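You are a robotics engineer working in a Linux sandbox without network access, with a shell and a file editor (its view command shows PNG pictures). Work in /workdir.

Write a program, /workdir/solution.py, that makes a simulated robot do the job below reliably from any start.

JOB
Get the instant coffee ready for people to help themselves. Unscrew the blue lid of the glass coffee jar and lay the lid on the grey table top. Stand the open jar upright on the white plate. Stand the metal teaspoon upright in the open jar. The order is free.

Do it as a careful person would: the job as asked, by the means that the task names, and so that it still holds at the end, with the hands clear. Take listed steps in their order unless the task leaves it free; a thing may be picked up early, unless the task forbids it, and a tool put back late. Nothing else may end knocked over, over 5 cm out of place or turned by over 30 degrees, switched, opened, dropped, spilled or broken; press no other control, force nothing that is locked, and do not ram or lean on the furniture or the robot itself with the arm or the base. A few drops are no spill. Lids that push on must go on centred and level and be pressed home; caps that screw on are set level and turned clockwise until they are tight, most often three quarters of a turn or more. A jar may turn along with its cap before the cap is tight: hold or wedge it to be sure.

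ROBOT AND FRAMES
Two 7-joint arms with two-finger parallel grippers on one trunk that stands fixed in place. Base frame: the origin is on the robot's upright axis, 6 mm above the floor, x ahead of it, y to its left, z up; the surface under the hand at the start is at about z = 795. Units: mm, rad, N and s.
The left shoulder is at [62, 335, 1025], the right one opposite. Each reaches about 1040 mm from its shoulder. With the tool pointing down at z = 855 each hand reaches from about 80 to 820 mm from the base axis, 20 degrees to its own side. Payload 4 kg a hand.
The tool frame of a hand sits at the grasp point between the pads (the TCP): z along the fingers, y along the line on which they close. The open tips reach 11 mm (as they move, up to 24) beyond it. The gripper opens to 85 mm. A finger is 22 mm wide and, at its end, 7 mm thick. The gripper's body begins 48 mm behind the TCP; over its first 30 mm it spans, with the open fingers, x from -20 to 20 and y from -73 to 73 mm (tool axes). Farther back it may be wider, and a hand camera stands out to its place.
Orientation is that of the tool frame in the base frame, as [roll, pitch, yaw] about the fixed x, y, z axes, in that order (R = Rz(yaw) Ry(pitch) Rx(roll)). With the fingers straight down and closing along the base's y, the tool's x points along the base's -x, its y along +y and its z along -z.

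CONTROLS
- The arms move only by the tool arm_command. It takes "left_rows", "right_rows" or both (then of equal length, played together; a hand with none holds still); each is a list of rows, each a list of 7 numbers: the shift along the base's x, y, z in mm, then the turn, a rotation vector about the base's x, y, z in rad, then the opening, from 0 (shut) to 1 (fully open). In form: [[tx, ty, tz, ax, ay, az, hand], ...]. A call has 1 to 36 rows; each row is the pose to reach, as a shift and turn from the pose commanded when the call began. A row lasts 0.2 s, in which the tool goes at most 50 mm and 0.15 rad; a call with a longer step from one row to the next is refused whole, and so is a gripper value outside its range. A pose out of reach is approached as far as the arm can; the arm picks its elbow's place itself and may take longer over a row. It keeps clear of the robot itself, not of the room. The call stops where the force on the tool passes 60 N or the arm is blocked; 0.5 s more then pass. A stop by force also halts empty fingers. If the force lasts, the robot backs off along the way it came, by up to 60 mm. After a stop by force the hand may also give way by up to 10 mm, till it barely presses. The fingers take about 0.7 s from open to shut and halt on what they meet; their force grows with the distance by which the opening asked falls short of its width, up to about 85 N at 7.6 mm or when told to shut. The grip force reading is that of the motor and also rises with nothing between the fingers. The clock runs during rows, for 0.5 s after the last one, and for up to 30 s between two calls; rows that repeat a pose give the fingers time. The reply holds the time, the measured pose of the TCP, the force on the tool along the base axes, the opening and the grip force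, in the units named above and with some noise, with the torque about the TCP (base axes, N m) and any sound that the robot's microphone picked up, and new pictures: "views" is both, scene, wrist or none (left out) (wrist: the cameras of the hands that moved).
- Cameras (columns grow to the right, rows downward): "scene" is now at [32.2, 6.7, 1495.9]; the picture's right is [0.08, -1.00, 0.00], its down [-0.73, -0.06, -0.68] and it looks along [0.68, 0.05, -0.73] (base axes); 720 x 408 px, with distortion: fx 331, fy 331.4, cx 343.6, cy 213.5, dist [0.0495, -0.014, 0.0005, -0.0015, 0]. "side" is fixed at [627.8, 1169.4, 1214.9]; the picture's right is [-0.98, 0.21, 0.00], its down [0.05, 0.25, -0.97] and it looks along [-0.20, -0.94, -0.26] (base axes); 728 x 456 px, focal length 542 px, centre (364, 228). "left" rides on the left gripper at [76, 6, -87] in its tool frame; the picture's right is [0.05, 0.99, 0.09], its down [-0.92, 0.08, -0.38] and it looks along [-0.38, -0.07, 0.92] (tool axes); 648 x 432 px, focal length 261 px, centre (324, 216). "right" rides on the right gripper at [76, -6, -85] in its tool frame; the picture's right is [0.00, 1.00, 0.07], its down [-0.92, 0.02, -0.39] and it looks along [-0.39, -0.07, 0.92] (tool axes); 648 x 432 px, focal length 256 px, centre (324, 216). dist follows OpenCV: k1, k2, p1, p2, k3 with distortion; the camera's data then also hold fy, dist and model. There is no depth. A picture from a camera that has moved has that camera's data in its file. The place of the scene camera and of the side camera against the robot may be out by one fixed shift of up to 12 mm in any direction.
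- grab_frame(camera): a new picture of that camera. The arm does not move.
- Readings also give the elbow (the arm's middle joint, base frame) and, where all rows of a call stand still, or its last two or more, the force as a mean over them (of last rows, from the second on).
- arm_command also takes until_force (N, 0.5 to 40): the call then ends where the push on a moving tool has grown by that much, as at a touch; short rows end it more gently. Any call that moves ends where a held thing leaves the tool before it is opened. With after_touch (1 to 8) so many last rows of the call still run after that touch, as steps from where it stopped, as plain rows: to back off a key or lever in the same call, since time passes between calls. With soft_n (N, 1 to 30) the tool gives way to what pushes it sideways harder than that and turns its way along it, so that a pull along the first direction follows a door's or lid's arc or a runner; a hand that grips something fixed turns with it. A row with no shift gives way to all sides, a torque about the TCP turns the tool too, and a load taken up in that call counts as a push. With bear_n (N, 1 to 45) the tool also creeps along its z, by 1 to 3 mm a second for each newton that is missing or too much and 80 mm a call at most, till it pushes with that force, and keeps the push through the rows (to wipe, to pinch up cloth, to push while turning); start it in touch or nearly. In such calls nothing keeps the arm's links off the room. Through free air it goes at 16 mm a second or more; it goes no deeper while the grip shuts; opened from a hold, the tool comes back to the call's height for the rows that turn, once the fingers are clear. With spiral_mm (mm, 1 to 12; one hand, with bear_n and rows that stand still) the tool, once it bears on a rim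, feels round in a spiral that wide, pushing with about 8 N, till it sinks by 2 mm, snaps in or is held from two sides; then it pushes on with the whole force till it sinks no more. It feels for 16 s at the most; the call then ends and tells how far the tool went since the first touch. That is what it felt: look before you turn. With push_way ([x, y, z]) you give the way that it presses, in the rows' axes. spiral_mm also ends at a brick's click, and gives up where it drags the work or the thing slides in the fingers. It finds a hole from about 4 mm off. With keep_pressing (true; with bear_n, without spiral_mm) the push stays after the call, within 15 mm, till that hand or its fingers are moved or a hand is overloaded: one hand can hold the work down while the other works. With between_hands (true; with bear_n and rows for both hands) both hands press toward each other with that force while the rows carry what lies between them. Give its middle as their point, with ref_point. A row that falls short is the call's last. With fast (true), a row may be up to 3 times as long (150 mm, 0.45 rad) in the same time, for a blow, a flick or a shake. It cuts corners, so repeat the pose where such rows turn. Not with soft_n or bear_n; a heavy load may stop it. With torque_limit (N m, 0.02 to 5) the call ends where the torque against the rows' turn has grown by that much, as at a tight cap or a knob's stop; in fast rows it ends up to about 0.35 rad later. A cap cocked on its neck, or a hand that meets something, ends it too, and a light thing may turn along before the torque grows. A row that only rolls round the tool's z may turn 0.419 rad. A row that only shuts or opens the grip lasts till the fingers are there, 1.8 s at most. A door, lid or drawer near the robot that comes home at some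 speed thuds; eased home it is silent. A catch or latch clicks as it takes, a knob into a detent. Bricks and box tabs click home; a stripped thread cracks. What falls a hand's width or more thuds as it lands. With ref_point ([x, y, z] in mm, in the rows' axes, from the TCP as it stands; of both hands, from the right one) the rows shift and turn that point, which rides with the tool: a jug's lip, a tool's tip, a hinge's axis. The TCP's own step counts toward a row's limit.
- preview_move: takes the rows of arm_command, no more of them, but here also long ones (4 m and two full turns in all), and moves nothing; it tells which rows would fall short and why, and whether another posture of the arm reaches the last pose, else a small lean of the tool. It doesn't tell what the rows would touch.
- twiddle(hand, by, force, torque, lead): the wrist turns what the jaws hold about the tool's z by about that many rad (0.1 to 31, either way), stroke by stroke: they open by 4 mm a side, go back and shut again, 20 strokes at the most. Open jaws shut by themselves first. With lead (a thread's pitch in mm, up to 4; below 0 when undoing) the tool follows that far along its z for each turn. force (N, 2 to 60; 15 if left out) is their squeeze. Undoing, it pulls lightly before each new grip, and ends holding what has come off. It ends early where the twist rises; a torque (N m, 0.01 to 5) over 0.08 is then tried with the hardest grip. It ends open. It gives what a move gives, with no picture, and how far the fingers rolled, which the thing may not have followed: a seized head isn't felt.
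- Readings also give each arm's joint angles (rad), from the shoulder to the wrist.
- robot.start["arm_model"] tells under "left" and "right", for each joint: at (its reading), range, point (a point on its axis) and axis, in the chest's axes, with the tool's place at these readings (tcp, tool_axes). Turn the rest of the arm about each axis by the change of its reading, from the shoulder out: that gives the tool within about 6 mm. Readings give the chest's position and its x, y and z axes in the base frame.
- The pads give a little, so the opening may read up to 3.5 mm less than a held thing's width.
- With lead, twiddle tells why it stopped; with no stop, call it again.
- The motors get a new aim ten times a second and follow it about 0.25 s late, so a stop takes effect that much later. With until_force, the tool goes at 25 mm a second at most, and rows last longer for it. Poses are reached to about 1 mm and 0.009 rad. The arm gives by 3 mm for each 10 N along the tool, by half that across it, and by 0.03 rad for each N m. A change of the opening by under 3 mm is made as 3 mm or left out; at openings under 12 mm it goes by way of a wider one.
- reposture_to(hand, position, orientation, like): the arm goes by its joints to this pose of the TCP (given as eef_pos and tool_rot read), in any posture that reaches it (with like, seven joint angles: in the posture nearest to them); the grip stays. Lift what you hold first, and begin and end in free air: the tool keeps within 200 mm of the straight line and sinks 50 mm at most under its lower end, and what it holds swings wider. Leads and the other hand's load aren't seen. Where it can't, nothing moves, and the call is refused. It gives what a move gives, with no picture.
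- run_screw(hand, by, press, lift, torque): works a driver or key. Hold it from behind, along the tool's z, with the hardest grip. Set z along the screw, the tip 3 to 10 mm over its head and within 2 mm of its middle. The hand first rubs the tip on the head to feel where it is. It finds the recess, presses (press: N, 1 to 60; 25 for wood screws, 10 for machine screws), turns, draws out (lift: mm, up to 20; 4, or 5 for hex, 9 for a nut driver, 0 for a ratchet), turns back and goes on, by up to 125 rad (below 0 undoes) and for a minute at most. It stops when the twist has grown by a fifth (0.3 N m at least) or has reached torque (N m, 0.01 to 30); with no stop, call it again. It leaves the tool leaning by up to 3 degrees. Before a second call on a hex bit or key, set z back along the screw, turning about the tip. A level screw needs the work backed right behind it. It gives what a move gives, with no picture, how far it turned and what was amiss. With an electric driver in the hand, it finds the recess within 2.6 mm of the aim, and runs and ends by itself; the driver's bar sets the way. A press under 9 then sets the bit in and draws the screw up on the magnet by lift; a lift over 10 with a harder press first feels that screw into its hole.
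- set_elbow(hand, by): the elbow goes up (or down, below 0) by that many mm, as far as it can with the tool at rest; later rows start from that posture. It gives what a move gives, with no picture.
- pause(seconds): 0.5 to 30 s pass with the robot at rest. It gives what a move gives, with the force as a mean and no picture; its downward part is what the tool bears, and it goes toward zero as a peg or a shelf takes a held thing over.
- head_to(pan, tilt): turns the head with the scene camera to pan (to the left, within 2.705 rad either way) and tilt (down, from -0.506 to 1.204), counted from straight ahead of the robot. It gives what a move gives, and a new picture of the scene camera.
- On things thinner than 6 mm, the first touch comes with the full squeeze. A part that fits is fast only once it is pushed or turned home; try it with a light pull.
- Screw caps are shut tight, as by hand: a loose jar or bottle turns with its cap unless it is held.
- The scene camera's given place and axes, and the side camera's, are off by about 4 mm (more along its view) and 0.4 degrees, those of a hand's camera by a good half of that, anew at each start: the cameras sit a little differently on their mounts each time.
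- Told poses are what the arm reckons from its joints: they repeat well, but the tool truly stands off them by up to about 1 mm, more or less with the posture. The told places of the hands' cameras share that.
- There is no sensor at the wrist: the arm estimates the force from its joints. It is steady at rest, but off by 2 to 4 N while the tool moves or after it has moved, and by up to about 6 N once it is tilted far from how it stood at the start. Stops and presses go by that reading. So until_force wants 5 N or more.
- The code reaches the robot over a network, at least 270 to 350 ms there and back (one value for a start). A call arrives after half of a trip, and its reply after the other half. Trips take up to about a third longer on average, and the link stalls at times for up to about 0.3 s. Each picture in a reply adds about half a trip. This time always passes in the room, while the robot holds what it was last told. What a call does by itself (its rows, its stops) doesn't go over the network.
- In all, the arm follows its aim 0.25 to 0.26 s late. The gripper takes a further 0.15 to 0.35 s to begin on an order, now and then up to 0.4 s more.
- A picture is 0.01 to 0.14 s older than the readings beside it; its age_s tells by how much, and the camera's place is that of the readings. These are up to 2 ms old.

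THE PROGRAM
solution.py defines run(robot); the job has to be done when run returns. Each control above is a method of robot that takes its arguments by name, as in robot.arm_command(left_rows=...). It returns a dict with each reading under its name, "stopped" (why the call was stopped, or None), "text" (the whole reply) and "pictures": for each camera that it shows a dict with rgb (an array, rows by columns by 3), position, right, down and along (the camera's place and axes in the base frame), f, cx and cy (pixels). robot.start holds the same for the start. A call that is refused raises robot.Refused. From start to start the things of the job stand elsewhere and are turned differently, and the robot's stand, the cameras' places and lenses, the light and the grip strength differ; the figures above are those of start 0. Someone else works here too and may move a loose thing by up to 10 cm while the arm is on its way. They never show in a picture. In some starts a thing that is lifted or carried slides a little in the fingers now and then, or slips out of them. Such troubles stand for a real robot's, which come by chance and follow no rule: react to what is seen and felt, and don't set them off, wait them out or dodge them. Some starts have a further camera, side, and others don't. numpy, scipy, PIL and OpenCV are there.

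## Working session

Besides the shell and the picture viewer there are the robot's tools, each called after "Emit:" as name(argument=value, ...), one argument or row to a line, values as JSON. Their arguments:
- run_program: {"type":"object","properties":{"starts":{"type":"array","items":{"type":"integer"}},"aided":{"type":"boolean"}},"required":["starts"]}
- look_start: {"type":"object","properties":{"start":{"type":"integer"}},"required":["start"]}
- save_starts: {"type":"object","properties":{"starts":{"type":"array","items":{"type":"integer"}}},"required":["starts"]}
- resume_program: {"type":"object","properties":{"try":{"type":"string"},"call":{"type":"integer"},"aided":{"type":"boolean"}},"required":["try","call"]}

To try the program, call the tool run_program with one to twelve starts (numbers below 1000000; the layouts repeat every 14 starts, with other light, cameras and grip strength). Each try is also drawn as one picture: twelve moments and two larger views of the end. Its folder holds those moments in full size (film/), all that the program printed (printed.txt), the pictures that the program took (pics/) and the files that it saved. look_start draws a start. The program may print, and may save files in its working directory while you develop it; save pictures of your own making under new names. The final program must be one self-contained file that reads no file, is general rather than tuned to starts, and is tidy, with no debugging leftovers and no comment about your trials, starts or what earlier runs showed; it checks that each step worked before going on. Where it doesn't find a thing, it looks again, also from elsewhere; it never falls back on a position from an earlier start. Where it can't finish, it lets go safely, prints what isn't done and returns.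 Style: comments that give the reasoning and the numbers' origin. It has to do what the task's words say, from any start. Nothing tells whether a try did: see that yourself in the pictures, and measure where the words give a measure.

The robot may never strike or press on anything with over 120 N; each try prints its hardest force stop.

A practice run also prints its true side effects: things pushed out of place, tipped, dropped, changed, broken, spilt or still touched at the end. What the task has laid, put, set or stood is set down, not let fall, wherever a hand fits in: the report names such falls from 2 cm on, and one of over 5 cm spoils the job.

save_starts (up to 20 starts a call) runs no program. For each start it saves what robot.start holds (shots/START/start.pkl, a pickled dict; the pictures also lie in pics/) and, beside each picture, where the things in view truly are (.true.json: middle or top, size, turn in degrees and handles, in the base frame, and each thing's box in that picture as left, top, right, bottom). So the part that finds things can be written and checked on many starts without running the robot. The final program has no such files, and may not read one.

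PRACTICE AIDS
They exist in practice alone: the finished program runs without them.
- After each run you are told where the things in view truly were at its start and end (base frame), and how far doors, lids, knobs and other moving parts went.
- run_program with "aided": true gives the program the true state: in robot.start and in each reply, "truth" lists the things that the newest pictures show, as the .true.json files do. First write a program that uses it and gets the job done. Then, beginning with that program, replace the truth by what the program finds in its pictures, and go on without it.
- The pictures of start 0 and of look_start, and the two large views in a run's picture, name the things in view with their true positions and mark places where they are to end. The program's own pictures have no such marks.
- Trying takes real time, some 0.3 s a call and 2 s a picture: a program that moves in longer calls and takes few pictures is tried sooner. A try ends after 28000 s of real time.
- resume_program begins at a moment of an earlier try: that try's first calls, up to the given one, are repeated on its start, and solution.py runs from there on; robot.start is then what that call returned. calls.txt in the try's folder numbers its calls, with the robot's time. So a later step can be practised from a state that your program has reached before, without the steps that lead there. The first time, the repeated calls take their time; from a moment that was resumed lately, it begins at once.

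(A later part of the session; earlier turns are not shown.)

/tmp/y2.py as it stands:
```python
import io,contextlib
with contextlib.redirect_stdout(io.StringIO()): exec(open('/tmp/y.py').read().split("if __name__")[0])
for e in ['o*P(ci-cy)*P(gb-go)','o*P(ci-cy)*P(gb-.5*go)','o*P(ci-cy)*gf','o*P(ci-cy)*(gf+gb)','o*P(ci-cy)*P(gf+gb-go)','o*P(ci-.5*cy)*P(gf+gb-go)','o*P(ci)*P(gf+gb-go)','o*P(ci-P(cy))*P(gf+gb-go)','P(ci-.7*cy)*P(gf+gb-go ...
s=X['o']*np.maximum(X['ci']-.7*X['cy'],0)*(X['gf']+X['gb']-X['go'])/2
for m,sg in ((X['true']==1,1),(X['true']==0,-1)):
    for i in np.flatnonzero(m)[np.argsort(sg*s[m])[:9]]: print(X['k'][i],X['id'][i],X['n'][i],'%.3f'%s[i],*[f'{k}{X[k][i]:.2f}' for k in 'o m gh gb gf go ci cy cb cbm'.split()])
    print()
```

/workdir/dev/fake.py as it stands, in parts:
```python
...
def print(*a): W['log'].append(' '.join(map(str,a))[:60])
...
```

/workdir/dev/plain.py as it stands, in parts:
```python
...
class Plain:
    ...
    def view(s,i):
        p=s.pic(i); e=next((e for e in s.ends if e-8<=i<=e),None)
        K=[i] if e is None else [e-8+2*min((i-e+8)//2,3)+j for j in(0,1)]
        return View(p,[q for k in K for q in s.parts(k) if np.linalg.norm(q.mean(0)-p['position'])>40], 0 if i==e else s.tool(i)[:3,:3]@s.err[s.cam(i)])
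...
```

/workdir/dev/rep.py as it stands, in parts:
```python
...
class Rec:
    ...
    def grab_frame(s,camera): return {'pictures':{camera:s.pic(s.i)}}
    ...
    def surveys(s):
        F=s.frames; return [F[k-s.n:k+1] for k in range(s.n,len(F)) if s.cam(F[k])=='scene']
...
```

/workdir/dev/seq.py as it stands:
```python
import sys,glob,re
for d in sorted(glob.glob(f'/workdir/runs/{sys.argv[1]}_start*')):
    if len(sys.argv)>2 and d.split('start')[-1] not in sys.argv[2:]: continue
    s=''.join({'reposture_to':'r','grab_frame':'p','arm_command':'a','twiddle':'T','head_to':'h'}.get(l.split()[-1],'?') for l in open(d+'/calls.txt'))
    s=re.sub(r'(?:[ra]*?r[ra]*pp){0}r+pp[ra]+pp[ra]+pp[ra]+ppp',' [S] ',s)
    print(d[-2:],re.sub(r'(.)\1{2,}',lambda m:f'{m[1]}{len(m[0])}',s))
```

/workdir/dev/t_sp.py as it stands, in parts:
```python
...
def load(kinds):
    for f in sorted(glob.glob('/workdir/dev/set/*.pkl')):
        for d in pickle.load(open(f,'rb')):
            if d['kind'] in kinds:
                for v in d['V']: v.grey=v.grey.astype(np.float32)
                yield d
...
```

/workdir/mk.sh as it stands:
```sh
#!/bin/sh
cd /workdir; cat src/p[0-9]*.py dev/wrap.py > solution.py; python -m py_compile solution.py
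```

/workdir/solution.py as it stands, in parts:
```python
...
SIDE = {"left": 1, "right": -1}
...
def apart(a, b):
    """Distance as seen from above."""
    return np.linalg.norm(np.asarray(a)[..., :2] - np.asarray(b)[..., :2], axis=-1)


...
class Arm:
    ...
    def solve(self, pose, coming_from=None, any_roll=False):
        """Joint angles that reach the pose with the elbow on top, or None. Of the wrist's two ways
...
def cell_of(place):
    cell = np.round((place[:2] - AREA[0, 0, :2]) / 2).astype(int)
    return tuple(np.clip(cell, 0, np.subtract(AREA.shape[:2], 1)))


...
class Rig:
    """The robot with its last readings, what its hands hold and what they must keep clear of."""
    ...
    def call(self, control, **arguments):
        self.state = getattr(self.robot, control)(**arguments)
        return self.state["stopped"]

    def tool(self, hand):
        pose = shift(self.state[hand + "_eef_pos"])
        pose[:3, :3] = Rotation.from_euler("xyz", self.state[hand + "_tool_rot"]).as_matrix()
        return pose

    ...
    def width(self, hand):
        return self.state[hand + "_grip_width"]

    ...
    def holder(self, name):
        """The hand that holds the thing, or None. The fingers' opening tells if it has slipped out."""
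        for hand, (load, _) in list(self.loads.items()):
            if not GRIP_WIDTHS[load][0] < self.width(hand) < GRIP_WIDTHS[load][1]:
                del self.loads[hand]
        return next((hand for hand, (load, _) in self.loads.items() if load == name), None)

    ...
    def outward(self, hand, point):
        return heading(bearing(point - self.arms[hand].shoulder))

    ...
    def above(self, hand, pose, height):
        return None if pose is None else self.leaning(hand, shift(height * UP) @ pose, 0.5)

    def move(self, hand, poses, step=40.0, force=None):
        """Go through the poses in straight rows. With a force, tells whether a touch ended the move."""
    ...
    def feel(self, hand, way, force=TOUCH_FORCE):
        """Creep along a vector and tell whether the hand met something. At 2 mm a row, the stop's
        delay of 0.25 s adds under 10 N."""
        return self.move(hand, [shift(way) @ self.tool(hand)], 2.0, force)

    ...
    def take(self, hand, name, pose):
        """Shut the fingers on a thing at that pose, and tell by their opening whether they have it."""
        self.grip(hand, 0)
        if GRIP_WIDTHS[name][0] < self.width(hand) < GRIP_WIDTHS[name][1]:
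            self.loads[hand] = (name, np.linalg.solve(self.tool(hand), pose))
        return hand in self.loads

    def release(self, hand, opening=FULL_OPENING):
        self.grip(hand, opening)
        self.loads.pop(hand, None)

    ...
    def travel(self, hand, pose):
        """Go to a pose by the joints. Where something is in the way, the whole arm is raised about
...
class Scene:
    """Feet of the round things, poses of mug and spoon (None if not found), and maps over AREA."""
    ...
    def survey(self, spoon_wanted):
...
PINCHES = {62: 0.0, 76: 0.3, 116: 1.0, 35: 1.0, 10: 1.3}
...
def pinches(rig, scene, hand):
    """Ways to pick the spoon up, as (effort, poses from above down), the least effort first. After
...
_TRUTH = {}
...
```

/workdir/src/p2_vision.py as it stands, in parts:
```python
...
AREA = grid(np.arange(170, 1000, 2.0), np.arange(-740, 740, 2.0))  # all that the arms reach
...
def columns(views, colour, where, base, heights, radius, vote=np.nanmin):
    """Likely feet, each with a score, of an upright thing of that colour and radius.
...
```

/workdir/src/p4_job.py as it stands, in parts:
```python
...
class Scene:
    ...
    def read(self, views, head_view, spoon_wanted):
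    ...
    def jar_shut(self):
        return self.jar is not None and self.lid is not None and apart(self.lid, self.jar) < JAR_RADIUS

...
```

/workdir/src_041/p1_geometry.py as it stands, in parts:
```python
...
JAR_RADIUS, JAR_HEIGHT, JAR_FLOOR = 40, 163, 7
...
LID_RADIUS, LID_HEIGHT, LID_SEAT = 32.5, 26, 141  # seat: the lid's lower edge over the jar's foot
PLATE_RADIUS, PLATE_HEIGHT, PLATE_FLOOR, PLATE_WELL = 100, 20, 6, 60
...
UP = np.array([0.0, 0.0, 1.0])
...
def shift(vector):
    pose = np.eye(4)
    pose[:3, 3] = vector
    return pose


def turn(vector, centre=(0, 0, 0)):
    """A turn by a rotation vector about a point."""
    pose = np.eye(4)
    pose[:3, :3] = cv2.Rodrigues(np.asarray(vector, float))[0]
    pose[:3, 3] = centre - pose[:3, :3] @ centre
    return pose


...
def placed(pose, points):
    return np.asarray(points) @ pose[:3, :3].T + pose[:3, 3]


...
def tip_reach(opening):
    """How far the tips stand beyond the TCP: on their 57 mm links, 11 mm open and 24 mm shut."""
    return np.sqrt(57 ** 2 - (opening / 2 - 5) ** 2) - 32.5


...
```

```bash
cd /workdir && cat > dev/picks.py <<'E'
exec(open('/workdir/dev/rep.py').read())
def note(*a): pass
for name in sys.argv[1:]:
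    rec=pickle.load(open(f'/workdir/runs/{name}/rec.pkl','rb')); W={int(l.split()[0][1:]):l for l in open(f'/workdir/runs/{name}/log.txt') if l.startswith('#')}
    T={}; print(name)
    for i,r in enumerate(rec):
        if isinstance(r[2],dict):
            for t in r[2].get('truth') or []: T[t['name']]=t
        if 'pick_spoon/take' in W.get(i,''):
            h='left' if 'left_rows' in r[1] else 'right'; o=r[2]; t=T['teaspoon']
            P=shift(o[h+'_eef_pos']); P[:3,:3]=Rotation.from_euler('xyz',o[h+'_tool_rot']).as_matrix()
            tip=placed(P,tip_reach(o[h+'_grip_width'])*UP); e=turn(-np.radians(t['yaw'])*UP)[:3,:3]@(tip-t['centre'])
            lost=next((k for k in range(1,6) if i+k<len(rec) and isinstance(rec[i+k][2],dict) and rec[i+k][2].get(h+'_grip_width',9)<1.2),'')
            print(f"  #{i} {h[0]} along {e[0]+70:.0f} side {e[1]:.1f} tipz-foot {tip[2]-t['foot_top_z'][0]:.1f} top-tip {t['foot_top_z'][1]-tip[2]:.1f} tilt {t['tilt']} lean {np.degrees(np.arccos(-P[2,2])):.0f} Ftouch {rec[i-2][2][h+'_ft_force'][2]} Fup {rec[i-1][2][h+'_ft_force'][2]} F {np.array(o[h+'_ft_force'])} w {o[h+'_grip_width']} -> {rec[i+1][2].get(h+'_grip_width')} g {o[h+'_grasp_force']:.0f} lost {lost}")
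E
python dev/picks.py 047_start33 047_start39 044_start82 047_start54 047_start49 2>&1 | grep -v -i warn; grep -E "^(spoons|CLOSE)" runs/047_start49/log.txt | cut -c1-110 | sed -n 7,30p
```

```text
047_start33
  #29 l along 60 side -0.2 tipz-foot 1.2 top-tip 13.8 tilt 0 lean 0 Ftouch 1.1 Fup -0.4 F [-0.4 -0.4 -0.4] w 7.2 -> 6.8 g 77 lost 
  #65 l along 64 side -0.2 tipz-foot 1.3 top-tip 13.7 tilt 0 lean 0 Ftouch 0.1 Fup -0.9 F [-1.6  0.2 -0.8] w 6.8 -> 0.0 g 77 lost 1
  #95 l along 80 side -75.5 tipz-foot 2.6 top-tip 14.4 tilt 5 lean 0 Ftouch 0.7 Fup 0.6 F [-0.5  0.3  0.7] w 0.0 -> 10.0 g 63 lost 
  #125 l along 63 side -0.1 tipz-foot 2.5 top-tip 14.5 tilt 6 lean 0 Ftouch 0.2 Fup -0.3 F [-2.2  0.9 -0.2] w 6.8 -> 0.0 g 77 lost 1
  #155 l along 65 side 0.1 tipz-foot 2.6 top-tip 14.4 tilt 5 lean 0 Ftouch 1.6 Fup 0.1 F [-1.5  1.2  0.1] w 6.8 -> 0.0 g 77 lost 1
  #185 l along 64 side 0.0 tipz-foot 2.5 top-tip 12.5 tilt 0 lean 0 Ftouch 0.3 Fup 1.0 F [-1.7  1.1  0.3] w 6.8 -> 0.0 g 77 lost 1
  #215 l along 65 side 0.3 tipz-foot 5.4 top-tip 17.6 tilt 17 lean 0 Ftouch 1.7 Fup 0.4 F [-1.4 -0.1  0.4] w 6.8 -> 6.8 g 76 lost 
  #249 l along 62 side -0.5 tipz-foot 4.6 top-tip 16.4 tilt 14 lean 0 Ftouch 1.4 Fup -0.2 F [-1.6  1.  -0.1] w 6.8 -> 6.8 g 76 lost 
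047_start39
  #28 r along 62 side 0.2 tipz-foot 2.7 top-tip 15.3 tilt 7 lean 3 Ftouch 2.4 Fup 0.5 F [-0.2  1.2  0.6] w 6.8 -> 6.8 g 36 lost 
  #67 r along 62 side -0.5 tipz-foot 4.7 top-tip 16.3 tilt 15 lean 0 Ftouch 1.8 Fup 0.3 F [0.2 1.3 0.5] w 7.2 -> 7.2 g 35 lost 
  #103 r along 63 side -0.1 tipz-foot 4.7 top-tip 17.3 tilt 16 lean 0 Ftouch 1.9 Fup 0.4 F [-1.   0.5  1. ] w 6.8 -> 0.0 g 34 lost 1
  #134 r along 65 side 0.3 tipz-foot 5.0 top-tip 16.0 tilt 13 lean 0 Ftouch 1.6 Fup -0.4 F [-0.2  0.4 -0.3] w 6.8 -> 0.0 g 34 lost 1
  #165 r along 65 side -1.2 tipz-foot 5.7 top-tip 16.3 tilt 16 lean 3 Ftouch 0.8 Fup -0.8 F [ 0.3 -0.5 -0.8] w 6.8 -> 6.8 g 35 lost 3
  #199 r along 63 side 0.3 tipz-foot 2.4 top-tip 12.6 tilt 1 lean 3 Ftouch 1.6 Fup 0.4 F [-0.2  1.4  0.5] w 7.2 -> 0.0 g 36 lost 1
  #231 r along 63 side -0.0 tipz-foot 5.7 top-tip 15.3 tilt 13 lean 3 Ftouch 1.2 Fup 0.2 F [0.  0.3 0.2] w 6.8 -> 6.8 g 35 lost 2
  #264 r along 60 side -0.7 tipz-foot 5.6 top-tip 17.4 tilt 176 lean 6 Ftouch 1.5 Fup -0.1 F [-0.5 -0.5  0.2] w 7.2 -> 7.2 g 35 lost 
044_start82
  #29 r along 60 side -0.6 tipz-foot 2.0 top-tip 13.0 tilt 1 lean 2 Ftouch 0.1 Fup -0.7 F [-0.4  1.  -0.7] w 7.0 -> 7.0 g 46 lost 
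  #65 l along 59 side 0.4 tipz-foot 5.3 top-tip 13.7 tilt 2 lean 0 Ftouch -0.2 Fup -0.5 F [ 1.6  0.9 -0.6] w 7.0 -> 0.8 g 46 lost 1
  #97 l along 61 side 0.9 tipz-foot 0.3 top-tip 13.7 tilt 0 lean 0 Ftouch -0.4 Fup -1.9 F [ 2.4  1.1 -1.9] w 7.0 -> 7.0 g 46 lost 
  #132 l along 60 side 0.7 tipz-foot 1.6 top-tip 12.4 tilt 0 lean 0 Ftouch 1.0 Fup -1.0 F [ 1.8 -0.1 -1.2] w 7.0 -> 0.0 g 46 lost 1
  #162 l along 59 side 1.1 tipz-foot 5.3 top-tip 16.7 tilt 15 lean 0 Ftouch -0.1 Fup -0.7 F [-0.2  0.8 -0.7] w 7.0 -> 7.0 g 46 lost 
  #196 l along 61 side -0.3 tipz-foot 5.5 top-tip 17.5 tilt 18 lean 0 Ftouch 1.7 Fup 1.4 F [0.2 1.2 1.5] w 7.0 -> 7.0 g 46 lost 4
  #228 l along 59 side 1.1 tipz-foot 4.4 top-tip 15.6 tilt 13 lean 0 Ftouch 0.3 Fup -1.6 F [ 0.1 -0.1 -1.6] w 7.0 -> 7.0 g 46 lost 
  #262 l along 57 side 0.2 tipz-foot 4.3 top-tip 16.7 tilt 13 lean 0 Ftouch 0.9 Fup 0.5 F [0.8 0.6 0.6] w 7.0 -> 0.0 g 46 lost 1
  #291 l along 58 side 0.3 tipz-foot 2.7 top-tip 13.3 tilt 3 lean 0 Ftouch 1.2 Fup -1.5 F [ 1.2  1.  -1.7] w 7.0 -> 7.0 g 46 lost 4
047_start54
  #28 r along 64 side 0.0 tipz-foot 1.7 top-tip 13.3 tilt 1 lean 3 Ftouch 0.2 Fup -0.5 F [ 0.5  0.5 -0.4] w 6.8 -> 6.8 g 85 lost 
  #64 l along 62 side -0.3 tipz-foot 3.3 top-tip 11.7 tilt 1 lean 8 Ftouch 1.1 Fup 0.1 F [1.5 1.2 0. ] w 6.8 -> 6.8 g 86 lost 
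  #100 l along 66 side 0.4 tipz-foot 0.8 top-tip 15.2 tilt 3 lean 0 Ftouch 0.8 Fup 0.0 F [ 2.7  1.7 -0.1] w 6.8 -> 6.8 g 85 lost 
  #134 l along 62 side -0.1 tipz-foot 3.2 top-tip 13.8 tilt 5 lean 0 Ftouch 1.0 Fup 0.7 F [0.  1.5 0.8] w 6.8 -> 6.8 g 86 lost 
  #168 l along 61 side -0.1 tipz-foot 3.1 top-tip 14.9 tilt 9 lean 0 Ftouch 0.8 Fup -0.5 F [-0.5  0.6 -0.4] w 7.3 -> 7.3 g 84 lost 
  #202 l along 61 side -0.3 tipz-foot 3.0 top-tip 15.0 tilt 6 lean 0 Ftouch 0.0 Fup -2.0 F [-1.6  1.2 -2.1] w 7.3 -> 7.3 g 85 lost 
  #235 l along 64 side 0.1 tipz-foot 4.8 top-tip 17.2 tilt 16 lean 0 Ftouch 0.5 Fup -0.9 F [-1.1  0.7 -1. ] w 6.8 -> 6.8 g 84 lost 
  #269 l along 62 side 0.3 tipz-foot 5.0 top-tip 17.0 tilt 16 lean 0 Ftouch 0.4 Fup -0.2 F [ 0.9  0.9 -0.2] w 6.8 -> 6.8 g 84 lost 
047_start49
  #28 r along 60 side -0.7 tipz-foot 0.6 top-tip 13.4 tilt 1 lean 0 Ftouch 1.4 Fup 0.9 F [-0.4 -0.5  0.6] w 7.1 -> 7.1 g 83 lost 
  #64 l along 61 side -0.0 tipz-foot 5.0 top-tip 16.0 tilt 13 lean 0 Ftouch 1.7 Fup 0.7 F [ 2.  -1.8  0.4] w 7.1 -> 7.1 g 82 lost 2
  #95 l along 62 side 1.4 tipz-foot 20.0 top-tip 26.0 tilt 134 lean 0 Ftouch 3.0 Fup 1.4 F [ 0.4 -0.8  6.3] w 3.6 -> 2.4 g 79 lost 
  #131 l along 62 side -1.6 tipz-foot 20.1 top-tip 26.9 tilt 129 lean 1 Ftouch 1.6 Fup 0.5 F [ 0.1 -2.8  6.7] w 3.6 -> 3.2 g 79 lost 
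  #165 l along 63 side 0.2 tipz-foot 4.9 top-tip 18.1 tilt 175 lean 0 Ftouch 2.8 Fup 0.8 F [ 0.2 -1.6  0.9] w 6.8 -> 6.8 g 82 lost 
  #227 l along 61 side -0.1 tipz-foot 4.5 top-tip 18.5 tilt 176 lean 0 Ftouch 1.1 Fup 0.7 F [ 0.4 -1.3  0.6] w 6.8 -> 6.8 g 82 lost 
  #262 l along 63 side 0.5 tipz-foot 5.5 top-tip 18.5 tilt 173 lean 0 Ftouch 1.2 Fup 1.0 F [ 0.9 -1.5  0.8] w 6.8 -> 6.8 g 82 lost 
spoons (([ 453.5 -616.9] -7.26 0.44) ([514.4 386.8] -81.94 0.19) ([456.7 211.8] -102.72 0.15))
spoons (([456.9 210.6] -97.97 0.30) ([449.4 120.1] 87.41 0.08) ([393.6 158.7] -2.51 0.06))
CLOSE spoon [456.9 210.6 796.8] err [ 0.9 -0.4 11.8] dyaw 7
spoons (([ 452.9 -617.1] -8.33 0.42) ([516.  363.2] 88.30 0.21) ([ 364.  -174.3] -127.34 0.15))
spoons (([ 364.3 -177.8] -127.34 0.62) ([ 430.7 -121.3] -171.67 0.17) ([ 375.8 -230.1] 94.57 0.15))
CLOSE spoon [ 364.3 -177.8  796.8] err [ 1.3 -0.8  7.8] dyaw -1
spoons (([ 452.9 -617.1] -8.33 0.47) ([516.6 367. ] 88.30 0.21) ([ 524.5 -214.9] -82.66 0.15))
spoons (([534.2 164.2] -45.94 0.53) ([563.   73.2] 88.21 0.16) ([523.   94.3] 80.15 0.13))
CLOSE spoon [534.2 164.2 796.8] err [ 2.2  0.2 -0.2] dyaw 2
spoons (([ 452.5 -617.1] -8.33 0.42) ([467.4  53.7] 102.36 0.26) ([514.6 395.7] -81.22 0.23))
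spoons (([468.5  41.4] 103.70 0.29) ([521.6 118.2] -86.86 0.11) ([516.9  59. ] 78.72 0.07))
spoons (([512.3 386.2] 84.00 0.14) ([426.6 412. ] 90.36 0.07) ([518.2 315.4] 85.34 0.07))
spoons (([ 490.5 -610.3] -12.54 0.17) ([ 558.5 -536.2] 80.78 0.09) ([ 443.2 -608.2] 171.14 0.07))
spoons (([ 465.3 -604.7] -10.57 0.09) ([ 520.9 -623.8] -0.80 0.08) ([ 354.2 -588.1] -10.30 0.05))
spoons (([466.   58.2] 103.07 0.26) ([ 525.1 -218.5] -83.01 0.12) ([516.3 368. ] 89.01 0.11))
spoons (([467.4  50.2] 102.27 0.28) ([521.6 118.2] -86.86 0.11) ([480.9 130. ] -111.85 0.05))
CLOSE spoon [467.4  50.2 796.8] err [ 0.4 -1.8 -0.2] dyaw 0
spoons (([480.8 471.2] 97.70 0.40) ([517.3 387.5] 87.94 0.14) ([ 524.6 -230.3] 87.94 0.12))
spoons (([479.3 470.8] 101.28 0.30) ([512.1 388.1] 85.79 0.13) ([459.5 403.8] 92.15 0.08))
CLOSE spoon [479.3 470.8 796.8] err [-0.7 -0.2 -0.2] dyaw 4
```

```bash
cd /workdir && cat > dev/exp_pinch.py <<'E'

# comparison of pinches, by the true state
def _real_run(robot):
    rig = Rig(robot); scene = Scene(rig); rig.call("head_to", pan=0.0, tilt=0.95)
    scene.survey(True); scene.begun = True; home = scene.spoon.copy(); out = {}
    hand = min(SIDE, key=lambda h: apart(home[:3, 3], rig.arms[h].shoulder))
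    def true():
        rig.robot.grab_frame(camera=hand); t = _TRUTH['teaspoon']
        return shift((*t['centre'][:2], scene.table)) @ turn(np.radians(t['yaw']) * UP), np.array(t['centre'])
    rig.travel(hand, next(pinches(rig, scene, hand))[1][0])
    for n in range(24):
        place, clearance = key = ((62, 1.5), (76, 0.5), (84, 0.5))[n % 3]
        PINCHES.clear(); PINCHES[place] = 0; res = '?'
        try:
            scene.spoon, c = true()
            over, near, grip = next(pinches(rig, scene, hand))[1]
            rig.grip(hand, 22); rig.travel(hand, over); rig.move(hand, [near], 20.0); rig.feel(hand, -36 * UP)
            rig.move(hand, [shift(clearance * UP) @ rig.tool(hand)])
            res = 'miss'
            if rig.take(hand, "spoon", scene.spoon):
                w = rig.width(hand); a = placed(np.linalg.inv(rig.tool(hand)), true()[1]); res = 'LOST1'
                rig.move(hand, [near, over], 20.0)
                if rig.holder('spoon'):
                    res = 'LOST2'
                    grip = home @ np.linalg.inv(rig.loads[hand][1]); grip = grip if rig.arms[hand].solve(grip) is not None else scene.spoon @ np.linalg.inv(rig.loads[hand][1])
                    rig.move(hand, [shift(-60 * rig.outward(hand, c)) @ over], 20.0); rig.travel(hand, rig.above(hand, grip, 60))
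                    if rig.holder('spoon'):
                        b = placed(np.linalg.inv(rig.tool(hand)), true()[1]); res = f'{np.linalg.norm(b - a):.0f}(w{w:.0f})'
                        rig.move(hand, [shift(25 * UP) @ grip]); rig.feel(hand, -40 * UP)
        except (Setback, robot.Refused, StopIteration) as setback:
            note("Setback:", setback)
        out.setdefault(key, []).append(res)
        rig.release(hand, 30); rig.move(hand, [rig.above(hand, rig.tool(hand), scene.table + 110 - rig.tool(hand)[2, 3])])
    for key in out: print(key, *out[key])
E
./mk.sh && cat dev/exp_pinch.py >> solution.py
```

```text
(no output)
```

Emit:
run_program(
  starts=[33,39,82],
  aided=true,
)

```text
start 33: the program ran to its end; ended at 648 s after 394 calls; force stops 0; side effects: none; picture: runs/048_start33/film.png
truly, at the start (base frame, mm): coffee jar middle [436.0, 226.0, 881.0], turned 20.0 degrees; sorting table top top [597.0, -17.0, 799.0], turned 87.0 degrees; side plate middle [430.0, -225.0, 809.0], turned 99.0 degrees; teaspoon middle [413.0, 70.0, 806.0], turned 104.0 degrees; lid middle [436.0, 226.0, 954.0], turned 108.0 degrees; mug middle [433.0, 394.0, 847.0], turned 81.0 degrees
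truly, at the end (base frame, mm): coffee jar middle [436.0, 226.0, 881.0], turned 20.0 degrees; sorting table top top [597.0, -17.0, 799.0], turned 87.0 degrees; side plate middle [430.0, -225.0, 809.0], turned 99.0 degrees; teaspoon middle [414.0, 73.0, 806.0], turned 105.0 degrees; lid middle [436.0, 226.0, 954.0], turned 108.0 degrees; mug middle [433.0, 394.0, 847.0], turned 81.0 degrees; original contract middle [698.0, 204.0, 801.0], turned 96.0 degrees; requisition form middle [710.0, -153.0, 800.0], its own corners [[836.0, -277.0, 799.0], [862.0, -62.0, 800.0], [585.0, -29.0, 799.0], [559.0, -243.0, 799.0]], 100% lying open; circular middle [697.0, -422.0, 800.0], its own corners [[837.0, -530.0, 799.0], [836.0, -314.0, 800.0], [557.0, -315.0, 799.0], [558.0, -531.0, 799.0]], 100% lying open
(62, 1.5) 0(w7) 1(w7) 1(w7) 1(w7) 5(w7) 1(w7) 1(w7) 1(w7)
(76, 0.5) 0(w6) 1(w6) LOST1 1(w6) 2(w6) LOST2 1(w6) 1(w6)
(84, 0.5) 1(w6) 3(w6) 1(w7) 1(w7) 1(w6) 1(w6) 1(w6) 1(w6)
calls 394 real 980 cpu 19

start 39: the program ran to its end; ended at 611 s after 370 calls; force stops 0; side effects: none; picture: runs/048_start39/film.png
truly, at the start (base frame, mm): coffee jar middle [713.0, 47.0, 878.0], turned -147.0 degrees; sorting table top top [492.0, 92.0, 796.0], turned -85.0 degrees; side plate middle [627.0, 460.0, 806.0], turned -12.0 degrees; teaspoon middle [762.0, -126.0, 803.0], turned -53.0 degrees; requisition form middle [361.0, 210.0, 797.0], its own corners [[219.0, 315.0, 797.0], [224.0, 99.0, 797.0], [503.0, 106.0, 797.0], [498.0, 322.0, 797.0]], 100% lying open; original contract middle [494.0, -38.0, 798.0], turned -79.0 degrees; lid middle [713.0, 47.0, 950.0], turned -128.0 degrees; blank paper block middle [515.0, -310.0, 811.0], turned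 -78.0 degrees; circular middle [335.0, 479.0, 797.0], its own corners [[182.0, 566.0, 797.0], [213.0, 352.0, 797.0], [489.0, 393.0, 797.0], [458.0, 606.0, 797.0]], 100% lying open
truly, at the end (base frame, mm): coffee jar middle [713.0, 47.0, 878.0], turned -147.0 degrees; sorting table top top [492.0, 92.0, 796.0], turned -85.0 degrees; side plate middle [627.0, 460.0, 806.0], turned -12.0 degrees; teaspoon middle [562.0, -3.0, 807.0], turned -39.0 degrees; original contract middle [492.0, -40.0, 798.0], turned -79.0 degrees; lid middle [713.0, 47.0, 950.0], turned -128.0 degrees; blank paper block middle [515.0, -310.0, 811.0], turned -78.0 degrees; mug middle [761.0, -276.0, 844.0], turned -71.0 degrees; requisition form middle [361.0, 210.0, 797.0], its own corners [[219.0, 315.0, 797.0], [224.0, 99.0, 797.0], [503.0, 106.0, 797.0], [498.0, 322.0, 797.0]], 100% lying open; circular middle [335.0, 479.0, 797.0], its own corners [[182.0, 566.0, 797.0], [213.0, 352.0, 797.0], [489.0, 393.0, 797.0], [458.0, 606.0, 797.0]], 100% lying open
(62, 1.5) 1(w7) 7(w7) 1(w7) 1(w7) 4(w7) LOST1 LOST1 1(w7)
(76, 0.5) LOST1 1(w6) LOST1 LOST2 0(w6) 1(w6) 0(w6) LOST1
(84, 0.5) 0(w6) 1(w6) 1(w7) LOST1 1(w6) 1(w6) 1(w7) 1(w6)
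calls 370 real 1034 cpu 19

start 82: the program ran to its end; ended at 685 s after 385 calls; force stops 0; side effects: none; picture: runs/048_start82/film.png
truly, at the start (base frame, mm): coffee jar middle [724.0, -82.0, 877.0], turned -116.0 degrees; sorting table top top [610.0, -96.0, 796.0], turned -97.0 degrees; side plate middle [804.0, 267.0, 806.0], turned 74.0 degrees; teaspoon middle [770.0, -281.0, 803.0], turned 128.0 degrees; requisition form middle [507.0, 47.0, 796.0], its own corners [[391.0, 180.0, 796.0], [349.0, -32.0, 796.0], [623.0, -85.0, 796.0], [665.0, 127.0, 796.0]], 100% lying open; original contract middle [508.0, -266.0, 798.0], turned -118.0 degrees; circular middle [540.0, 315.0, 796.0], its own corners [[408.0, 433.0, 796.0], [393.0, 217.0, 796.0], [672.0, 198.0, 796.0], [687.0, 413.0, 796.0]], 100% lying open
truly, at the end (base frame, mm): coffee jar middle [724.0, -82.0, 877.0], turned -116.0 degrees; sorting table top top [610.0, -96.0, 796.0], turned -97.0 degrees; side plate middle [804.0, 267.0, 806.0], turned 74.0 degrees; teaspoon middle [768.0, -279.0, 803.0], turned 129.0 degrees; lid middle [724.0, -82.0, 950.0], turned -72.0 degrees; original contract middle [508.0, -266.0, 798.0], turned -118.0 degrees; mug middle [713.0, -593.0, 843.0], turned -46.0 degrees; requisition form middle [507.0, 47.0, 796.0], its own corners [[391.0, 180.0, 796.0], [349.0, -32.0, 796.0], [623.0, -85.0, 796.0], [665.0, 127.0, 796.0]], 100% lying open; circular middle [540.0, 315.0, 796.0], its own corners [[408.0, 433.0, 796.0], [393.0, 217.0, 796.0], [672.0, 198.0, 796.0], [687.0, 413.0, 796.0]], 100% lying open; blank paper block middle [418.0, -545.0, 811.0], turned -98.0 degrees
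(62, 1.5) 2(w7) 1(w7) LOST2 1(w7) 1(w7) 1(w7) LOST1 1(w7)
(76, 0.5) 1(w6) 1(w6) 1(w6) 1(w6) 1(w6) 1(w6) 0(w6) LOST1
(84, 0.5) 2(w6) 1(w6) 0(w6) 1(w6) 1(w6) LOST1 1(w6) 1(w7)
calls 385 real 1043 cpu 19
```

```bash
cd /workdir && cp dev/final_041.py solution.py && python dev/seq.py 041 60 64 65; python dev/seq.py 042 69 72; cat > /tmp/x.py <<'E'
import os; os.environ['OMP_NUM_THREADS']='1'
exec(open('/workdir/dev/plain.py').read())
from multiprocessing import Pool
def one(name):
    global note
    L=[]; note=lambda *a: L.append(a)
    R=Plain(name); sc=Scene(None); o=name
    for k in range(len(R.ends)):
        L.clear(); sc.read(*R.survey(k),False); sc.begun=True
        o+=f'\n  {k} jar {sc.jar} lid {sc.lid} plate {sc.plate} '+' '.join(f'{a[0]}:'+'/'.join(f'{x:.2f}' for x in a[2:]) for a in L if a[0] in('lid','rim','jar'))+' '.join(f' clear:{s:.2f}' for a in L if a[0]=='clear' for _,s in a[1])+(f' room {sc.ever_room[cell_of(sc.lid)]:.0f}' if sc.lid is not None else '')
    return o
with Pool(2) as p: print(*p.map(one,sys.argv[1:],1),sep='\n')
E
time python /tmp/x.py 041_start60 041_start64 041_start65 042_start69 042_start72 2>&1 | grep -v -i warn
```

```text
60 h [S] r4papa [S] r4papa4rparpaaTa3ra14 [S]  [S] rrpa9ra5r4ppaapa6rara [S] 
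64 h [S] r4papa5rpaaTa3rra7raarpa8 [S] rpara7ra [S] rpara7rra [S] rpara6rara5r4ppaapa6rara [S]  [S] 
65 h [S] r3papaarpaaTa3ra7raarpa8 [S]  [S] rrpa8ra [S] rrpara6rara5r5ppaapa6rrara [S] 
69 h [S] r3papa5rrpaaTa5ra7rraarrpa8 [S] rpa7rara5r4ppaapa6rara [S]  [S] 
72 h [S] r4papa5rpaaTa3ra7raarpa8 [S]  [S] rrpa8ra [S] rrpa7rara5r4ppaapa6rara [S] 
041_start60
  0 jar [ 679.5 -153.5  813.8] lid [ 679.5 -153.5  947.3] plate [664.  180.  813.8] lid:0.88/0.72 rim:0.85 lid:0.88/0.84 room 0
  1 jar [ 679.5 -153.5  813.8] lid [ 679.5 -153.5  947.3] plate [664.  180.  813.8] rim:0.85 lid:0.88/0.84 room 0
  2 jar None lid [594.  348.8 810.8] plate [664.  180.  813.8] rim:0.72 lid:1.07/0.89 jar:0.64/0.15 clear:0.28  clear:0.12 room 56
  3 jar [667.5 181.  819.8] lid [593.8 348.8 810.1] plate [664.  180.  813.8] rim:0.67 lid:1.08/0.91 jar:0.61/0.19 room 56
  4 jar [670.  184.  819.8] lid [593.5 348.8 810.1] plate [664.  180.  813.8] rim:0.69 lid:1.07/0.91 clear:0.42  clear:0.10 room 56
041_start64
  0 jar [ 760.2 -220.8  788. ] lid [ 760.2 -220.8  928.5] plate [694.  -8. 788.] lid:0.93/0.86 rim:0.94 lid:0.93/0.85 room 0
  1 jar [696.5  -7.5 794. ] lid [671.5 294.2 790. ] plate [694.  -8. 788.] rim:0.77 lid:1.10/0.88 jar:0.67/0.18 jar:0.19/0.02 room 124
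  2 jar [696.5  -7.5 794. ] lid [671.5 294.5 789.5] plate [694.  -8. 788.] rim:0.77 lid:1.10/0.88 jar:0.66/0.19 jar:0.19/0.02 room 124
  3 jar [696.5  -7.5 794. ] lid [671.5 294.2 789.5] plate [694.  -8. 788.] rim:0.78 lid:1.09/0.88 jar:0.66/0.18 jar:0.18/0.02 room 124
  4 jar None lid [671.5 294.2 789.5] plate [694.  -8. 788.] rim:0.81 lid:1.09/0.88 jar:0.30/0.02 jar:0.30/0.02 jar:0.30/0.02 jar:0.30/0.02 clear:0.33  clear:0.11 room 124
  5 jar [694.  -8. 794.] lid [670.8 294.2 791.5] plate [694.  -8. 788.] rim:0.77 lid:1.08/0.89 jar:0.35/0.03 jar:0.35/0.03 jar:0.35/0.03 jar:0.35/0.03 clear:0.38  clear:0.10 room 122
041_start65
  0 jar [632.  -66.8 787.3] lid [632.  -66.8 928.6] plate [646.  328.  787.3] lid:0.96/0.86 rim:0.86 lid:0.96/0.86 room 0
  1 jar None lid [ 591.8 -319.2  787.3] plate [646.  328.  787.3] rim:0.75 lid:1.11/0.90 jar:0.65/0.14 jar:0.37/0.03 clear:0.27  clear:0.20 room 51
  2 jar [639.  333.5 793.3] lid [ 591.5 -318.5  787.3] plate [648.  330.  787.3] rim:0.77 lid:1.13/0.89 jar:0.59/0.16 jar:0.59/0.16 jar:0.32/0.03 jar:0.32/0.03 room 53
  3 jar [638.5 333.  793.3] lid [ 591.5 -319.   787.3] plate [646.  328.  787.3] rim:0.77 lid:1.15/0.89 jar:0.59/0.15 jar:0.32/0.03 jar:0.32/0.03 jar:0.31/0.03 room 51
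  4 jar [642.  336.  793.3] lid [ 591.5 -318.5  787.3] plate [648.  330.  787.3] rim:0.77 lid:1.14/0.89 jar:0.32/0.03 jar:0.32/0.03 jar:0.32/0.03 clear:0.45  clear:0.17 room 53
042_start69
  0 jar [685.2 -81.  798.5] lid [685.2 -81.  939. ] plate [720.  374.  798.5] lid:0.94/0.86 rim:0.90 lid:0.94/0.86 room 0
  1 jar [722.  375.  804.5] lid [716.   43.2 798. ] plate [720.  374.  798.5] rim:0.80 lid:1.13/0.89 jar:0.64/0.22 jar:0.39/0.05 room 48
  2 jar None lid [715.5  43.2 798.5] plate [720.  374.  798.5] rim:0.82 lid:1.13/0.89 jar:0.39/0.05 clear:0.32  clear:0.19 room 48
  3 jar [718.  376.  804.5] lid [715.5  43.2 798.2] plate [718.  374.  798.5] rim:0.88 lid:1.14/0.87 jar:0.28/0.05 jar:0.28/0.05 jar:0.28/0.05 jar:0.28/0.05 clear:0.38  clear:0.14 room 48
042_start72
  0 jar [644.2  53.5 803.7] lid [644.2  53.5 944.9] plate [710.  260.  803.7] lid:0.93/0.86 rim:0.88 lid:0.93/0.86 room 0
  1 jar None lid [604.5 -72.  803.7] plate [710.  260.  803.7] rim:0.83 lid:1.14/0.91 jar:0.60/0.13 jar:0.16/0.02 clear:0.30  clear:0.15 room 52
  2 jar [710.  256.  809.7] lid [605.  -72.  803.9] plate [710.  260.  803.7] rim:0.85 lid:1.16/0.89 jar:0.59/0.13 jar:0.32/0.04 jar:0.19/0.02 clear:0.36  clear:0.13 room 53
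  3 jar [710.  256.  809.7] lid [605.  -72.  803.7] plate [710.  260.  803.7] rim:0.86 lid:1.16/0.89 jar:0.59/0.13 jar:0.32/0.04 jar:0.22/0.02 clear:0.37  clear:0.13 room 53
  4 jar [710.  256.  809.7] lid [604.8 -72.  803.7] plate [710.  260.  803.7] rim:0.86 lid:1.16/0.89 jar:0.32/0.04 jar:0.19/0.02 clear:0.46  clear:0.13 room 52
real	1m27.506s
user	2m21.822s
sys	0m3.941s
```

```bash
cd /workdir && cat > dev/t_marg.py <<'E'
import os; os.environ['OMP_NUM_THREADS']='1'
exec(open('/workdir/dev/plain.py').read())
cv2.setNumThreads(1)
from multiprocessing import Pool
def one(name):
    global note
    L=[]; note=lambda *a: L.append(a); out=[]; sc=Scene(None)
    try:
        if os.path.exists(f'/workdir/runs/{name}/rec.pkl'):
            R=Rec(name); S=R.surveys(); n=len(S); sv=lambda k: ([R.view(i) for i in S[k][:-1]],R.view(S[k][-1]))
        else: R=Plain(name); n=len(R.ends); sv=R.survey
        for k in sorted({0,min(1,n-1),min(2,n-1),n-1,max(0,n-2)}):
            L.clear(); V,H=sv(k); sc.read(V,H,False); sc.begun=True; N=list(L)
            cl=columns(V+[H],'busy',(sc.inside>10)&(True if sc.lid is None or sc.jar_shut() else apart(AREA,sc.lid)>2*LID_RADIUS),sc.table+PLATE_FLOOR,(20,50,80,110,140),JAR_RADIUS)
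            out.append(dict(name=name,k=k,last=k==n-1,notes=N,clear=cl,jar=sc.jar,plate=sc.plate,lid=sc.lid,mug=sc.mug,shut=sc.jar_shut()))
    except Exception as e: print(name,repr(e))
    return out
with Pool(2) as p: pickle.dump(sum(p.map(one,sys.argv[1:],1),[]),open('/workdir/dev/marg.pkl','wb'))
E
L=$(ls -d runs/0{20,21,26,41,42}_* runs/017_start{28,30,31,32,33} | cut -d/ -f2); echo $L | wc -w; time python dev/t_marg.py $L 2>&1 | grep -v -i warn
```

```text
56
Still running in the background as job /tmp/bash_jobs.1000/efed85ae8690 (pid 12625).
```

```bash
cd /workdir && J=/tmp/bash_jobs.1000/efed85ae8690; for i in $(seq 110); do [ -f $J/rc ] && break; sleep 5; done; cat $J/rc $J/stdout $J/stderr; cat > /tmp/y.py <<'E'
exec(open('/workdir/dev/rep.py').read())
np.set_printoptions(precision=2)
D=pickle.load(open('/workdir/dev/marg.pkl','rb')); print(len(D))
T=[];F=[];CT=[];CF=[]
for d in D:
    c=d['jar'] if d['jar'] is not None else d['plate']; tag=d['name'][1:3]+'_'+d['name'].split('start')[1]+'.'+str(d['k'])
    if c is None: print('none',tag); continue
    J=[a for a in d['notes'] if a[0]=='jar']; t=max([(a[2],a[3]) for a in J if apart(a[1],c)<20],default=(0,0))
    ct=max([s for f,s in d['clear'] if apart(f,c)<25],default=0)
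    if not d['shut']: T.append((*t,ct,tag))
    F+=[(a[2],a[3],tag,round(apart(a[1],c))) for a in J if apart(a[1],c)>=20]
    CF+=[(round(s,2),tag,round(apart(f,c)),round(ct,2)) for f,s in d['clear'] if apart(f,c)>=25 and not d['shut']]
f=lambda L:'; '.join(' '.join(f'{x:.2f}' if isinstance(x,(float,np.floating)) else str(x) for x in l) for l in L)
print('true dark, low fill',f(sorted([t for t in T if t[0]>.45],key=lambda t:t[1])[:16]))
print('true, low clear',f(sorted([t for t in T if t[0]<=.45 or t[1]<.1],key=lambda t:t[2])[:10]))
print('false by outline',f(sorted(set(F),key=lambda t:-t[0])[:12]));print('false by fill',f(sorted(set(F),key=lambda t:-t[1])[:12]))
print('false clear',f(sorted(CF,reverse=True)[:10]))
for n,i in (('lid',2),('lid',3),('rim',2),('mug',2)): print(n,i,f(sorted((a[i],d['name'][-2:]+'.'+str(d['k'])) for d in D for a in d['notes'] if a[0]==n)[:6]))
E
python /tmp/y.py 2>&1 | grep -v -i warn
```

```text
1
56

real	10m43.296s
user	20m37.116s
sys	0m22.169s
222
true dark, low fill 0.60 0.10 0.31 26_50.1; 0.60 0.13 0.30 42_72.1; 0.59 0.13 0.36 42_72.2; 0.59 0.13 0.37 42_72.3; 0.65 0.14 0.27 41_65.1; 0.54 0.14 0.41 26_54.2; 0.64 0.15 0.28 41_60.2; 0.51 0.15 0.28 26_54.1; 0.59 0.15 0.31 41_65.3; 0.60 0.16 0.31 21_21.1; 0.59 0.16 0.32 41_65.2; 0.59 0.16 0.30 21_21.2; 0.59 0.16 0.30 21_21.3; 0.59 0.17 0.22 26_49.1; 0.61 0.17 0.31 20_35.3; 0.67 0.18 0.28 41_64.1
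true, low clear 0.60 0.10 0.31 26_50.1; 0 0 0.32 42_69.2; 0.30 0.02 0.33 41_64.4; 0.29 0.03 0.35 41_66.2; 0 0 0.35 26_50.3; 0.34 0.02 0.36 42_78.3; 0 0 0.36 20_38.18; 0.33 0.05 0.38 20_41.5; 0.35 0.03 0.38 41_64.5; 0 0 0.38 20_38.19
false by outline 0.40 0.11 17_28.4 647; 0.39 0.11 17_28.2 644; 0.39 0.24 17_33.2 594; 0.39 0.06 26_55.1 902; 0.39 0.11 17_28.3 647; 0.39 0.06 26_55.3 900; 0.39 0.05 42_69.2 722; 0.39 0.23 17_33.1 590; 0.39 0.24 17_33.3 593; 0.39 0.06 26_55.2 903; 0.39 0.05 42_69.1 723; 0.37 0.15 42_75.1 594
false by fill 0.39 0.24 17_33.3 593; 0.39 0.24 17_33.2 594; 0.39 0.23 17_33.1 590; 0.36 0.15 42_75.2 599; 0.37 0.15 42_75.1 594; 0.37 0.13 41_61.2 591; 0.36 0.12 41_61.1 590; 0.40 0.11 17_28.4 647; 0.39 0.11 17_28.3 647; 0.39 0.11 17_28.2 644; 0.27 0.11 42_81.1 340; 0.28 0.11 42_81.2 343
false clear 0.25 42_75.1 605 0.43; 0.24 42_75.2 608 0.74; 0.22 17_33.2 612 0.44; 0.22 17_33.1 609 0.32; 0.21 41_61.2 604 0.68; 0.21 41_61.1 604 0.29; 0.21 17_33.3 612 0.59; 0.20 41_65.1 752 0.27; 0.19 42_69.2 754 0.32; 0.18 41_65.3 773 0.31
lid 2 0.76 54.0; 0.77 54.0; 0.81 47.0; 0.81 47.0; 0.84 35.0; 0.84 35.0
lid 3 0.61 38.18; 0.61 38.19; 0.72 60.0; 0.83 38.2; 0.83 38.1; 0.83 40.0
rim 2 0.67 60.3; 0.69 60.4; 0.72 60.2; 0.73 61.1; 0.73 63.1; 0.73 50.2
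mug 2 0.33 33.0; 0.34 61.0; 0.35 61.2; 0.35 61.1; 0.35 75.0; 0.37 65.3
```

```bash
cd /workdir && sed -e "s/for a in J if apart(a\[1\],c)>=20\]/for a in J if apart(a[1],c)>=20 and apart(a[1],d['mug'][:3,3])>65]/; s/>=25 and not d\['shut'\]/>=25 and not d['shut'] and apart(f,d['mug'][:3,3])>65/" /tmp/y.py > /tmp/y2.py; python /tmp/y2.py 2>&1 | grep "^false"; sed -n 1,40p src/p1_geometry.py
```

```text
false by outline 0.39 0.06 26_55.1 902; 0.39 0.06 26_55.3 900; 0.39 0.06 26_55.2 903; 0.33 0.03 20_36.2 630; 0.32 0.04 42_72.3 874; 0.32 0.04 42_72.4 874; 0.32 0.04 42_72.2 874; 0.32 0.03 20_36.1 627; 0.28 0.06 20_41.2 914; 0.28 0.06 20_41.5 914; 0.28 0.11 42_81.2 343; 0.27 0.11 42_81.1 340
false by fill 0.27 0.11 42_81.1 340; 0.28 0.11 42_81.2 343; 0.15 0.07 20_36.2 544; 0.15 0.07 20_36.1 536; 0.28 0.06 20_41.5 914; 0.27 0.06 20_41.4 915; 0.39 0.06 26_55.1 902; 0.39 0.06 26_55.2 903; 0.28 0.06 20_41.2 914; 0.39 0.06 26_55.3 900; 0.27 0.06 21_41.2 917; 0.27 0.06 21_41.1 917
false clear 0.15 42_74.2 304 0.56; 0.15 42_74.1 299 0.47; 0.15 41_62.2 288 0.43; 0.15 41_62.1 286 0.29; 0.12 41_67.4 220 0.59; 0.12 41_67.2 220 0.47; 0.12 41_67.1 224 0.47; 0.12 26_53.3 222 0.45; 0.12 26_53.2 222 0.47; 0.12 26_53.1 222 0.47
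"""Open the coffee jar, lay its lid on the table, stand it on the plate and stand the spoon in it.

The program works in rounds: it surveys the table, does the first step that is still missing and
surveys again. A thing that was moved or has slipped away is thus simply found anew.

  Jar:   one hand holds it by its waist from the side, the other unscrews the lid from above and
         lays it on bare table top; then the first hand carries the jar low over to the plate.
  Spoon: it is shorter than the jar is deep, so it can be set down in there only by fingers that
         point along it. One hand picks it off the table and offers the handle to the other.

Lengths are in mm, forces in N, angles in rad. A pose is a 4 x 4 matrix in the base frame.
"""
import functools
import itertools
import warnings

import cv2
import numpy as np
from scipy import ndimage
from scipy.spatial import cKDTree
from scipy.spatial.transform import Rotation

warnings.filterwarnings("ignore", category=RuntimeWarning)  # NaN stands for "not seen" throughout

# Sizes of the things, as measured on them. Fits and grips allow for a few percent either way.
JAR_PROFILE = ((34, 3), (38, 10), (38.5, 38), (35, 60), (38.5, 88), (38.5, 110))  # the coffee's (radius, height)
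JAR_RADIUS, JAR_HEIGHT, JAR_FLOOR = 40, 163, 7
WAIST_HEIGHT = 65
LID_RADIUS, LID_HEIGHT, LID_SEAT = 32.5, 26, 141  # seat: the lid's lower edge over the jar's foot
PLATE_RADIUS, PLATE_HEIGHT, PLATE_FLOOR, PLATE_WELL = 100, 20, 6, 60
WELL_PLAY = 22  # the jar's foot is 26 mm smaller than the plate's flat well; 4 go to seeing
MUG_RADIUS, MUG_HEIGHT, MUG_HANDLE = 39, 95, 38
TABLE_DEPTH, TABLE_WIDTH = 600, 1200
TABLE_GUESS = 795  # the top's height as the task gives it; the survey measures it
SPOON_LENGTH, SPOON_NECK = 140, 94
SPOON_SHAPE = np.array([  # from the handle's end: distance, half width, height over the table
    (0, 2.5, 2), (5, 4.8, 3), (50, 3.9, 8), (85, 2.2, 13), (94, 3.5, 11), (100, 9.5, 11),
    (107, 13, 11), (116, 14.5, 11), (126, 13, 11), (134, 9, 11), (140, 2, 11)])

UP = np.array([0.0, 0.0, 1.0])
```

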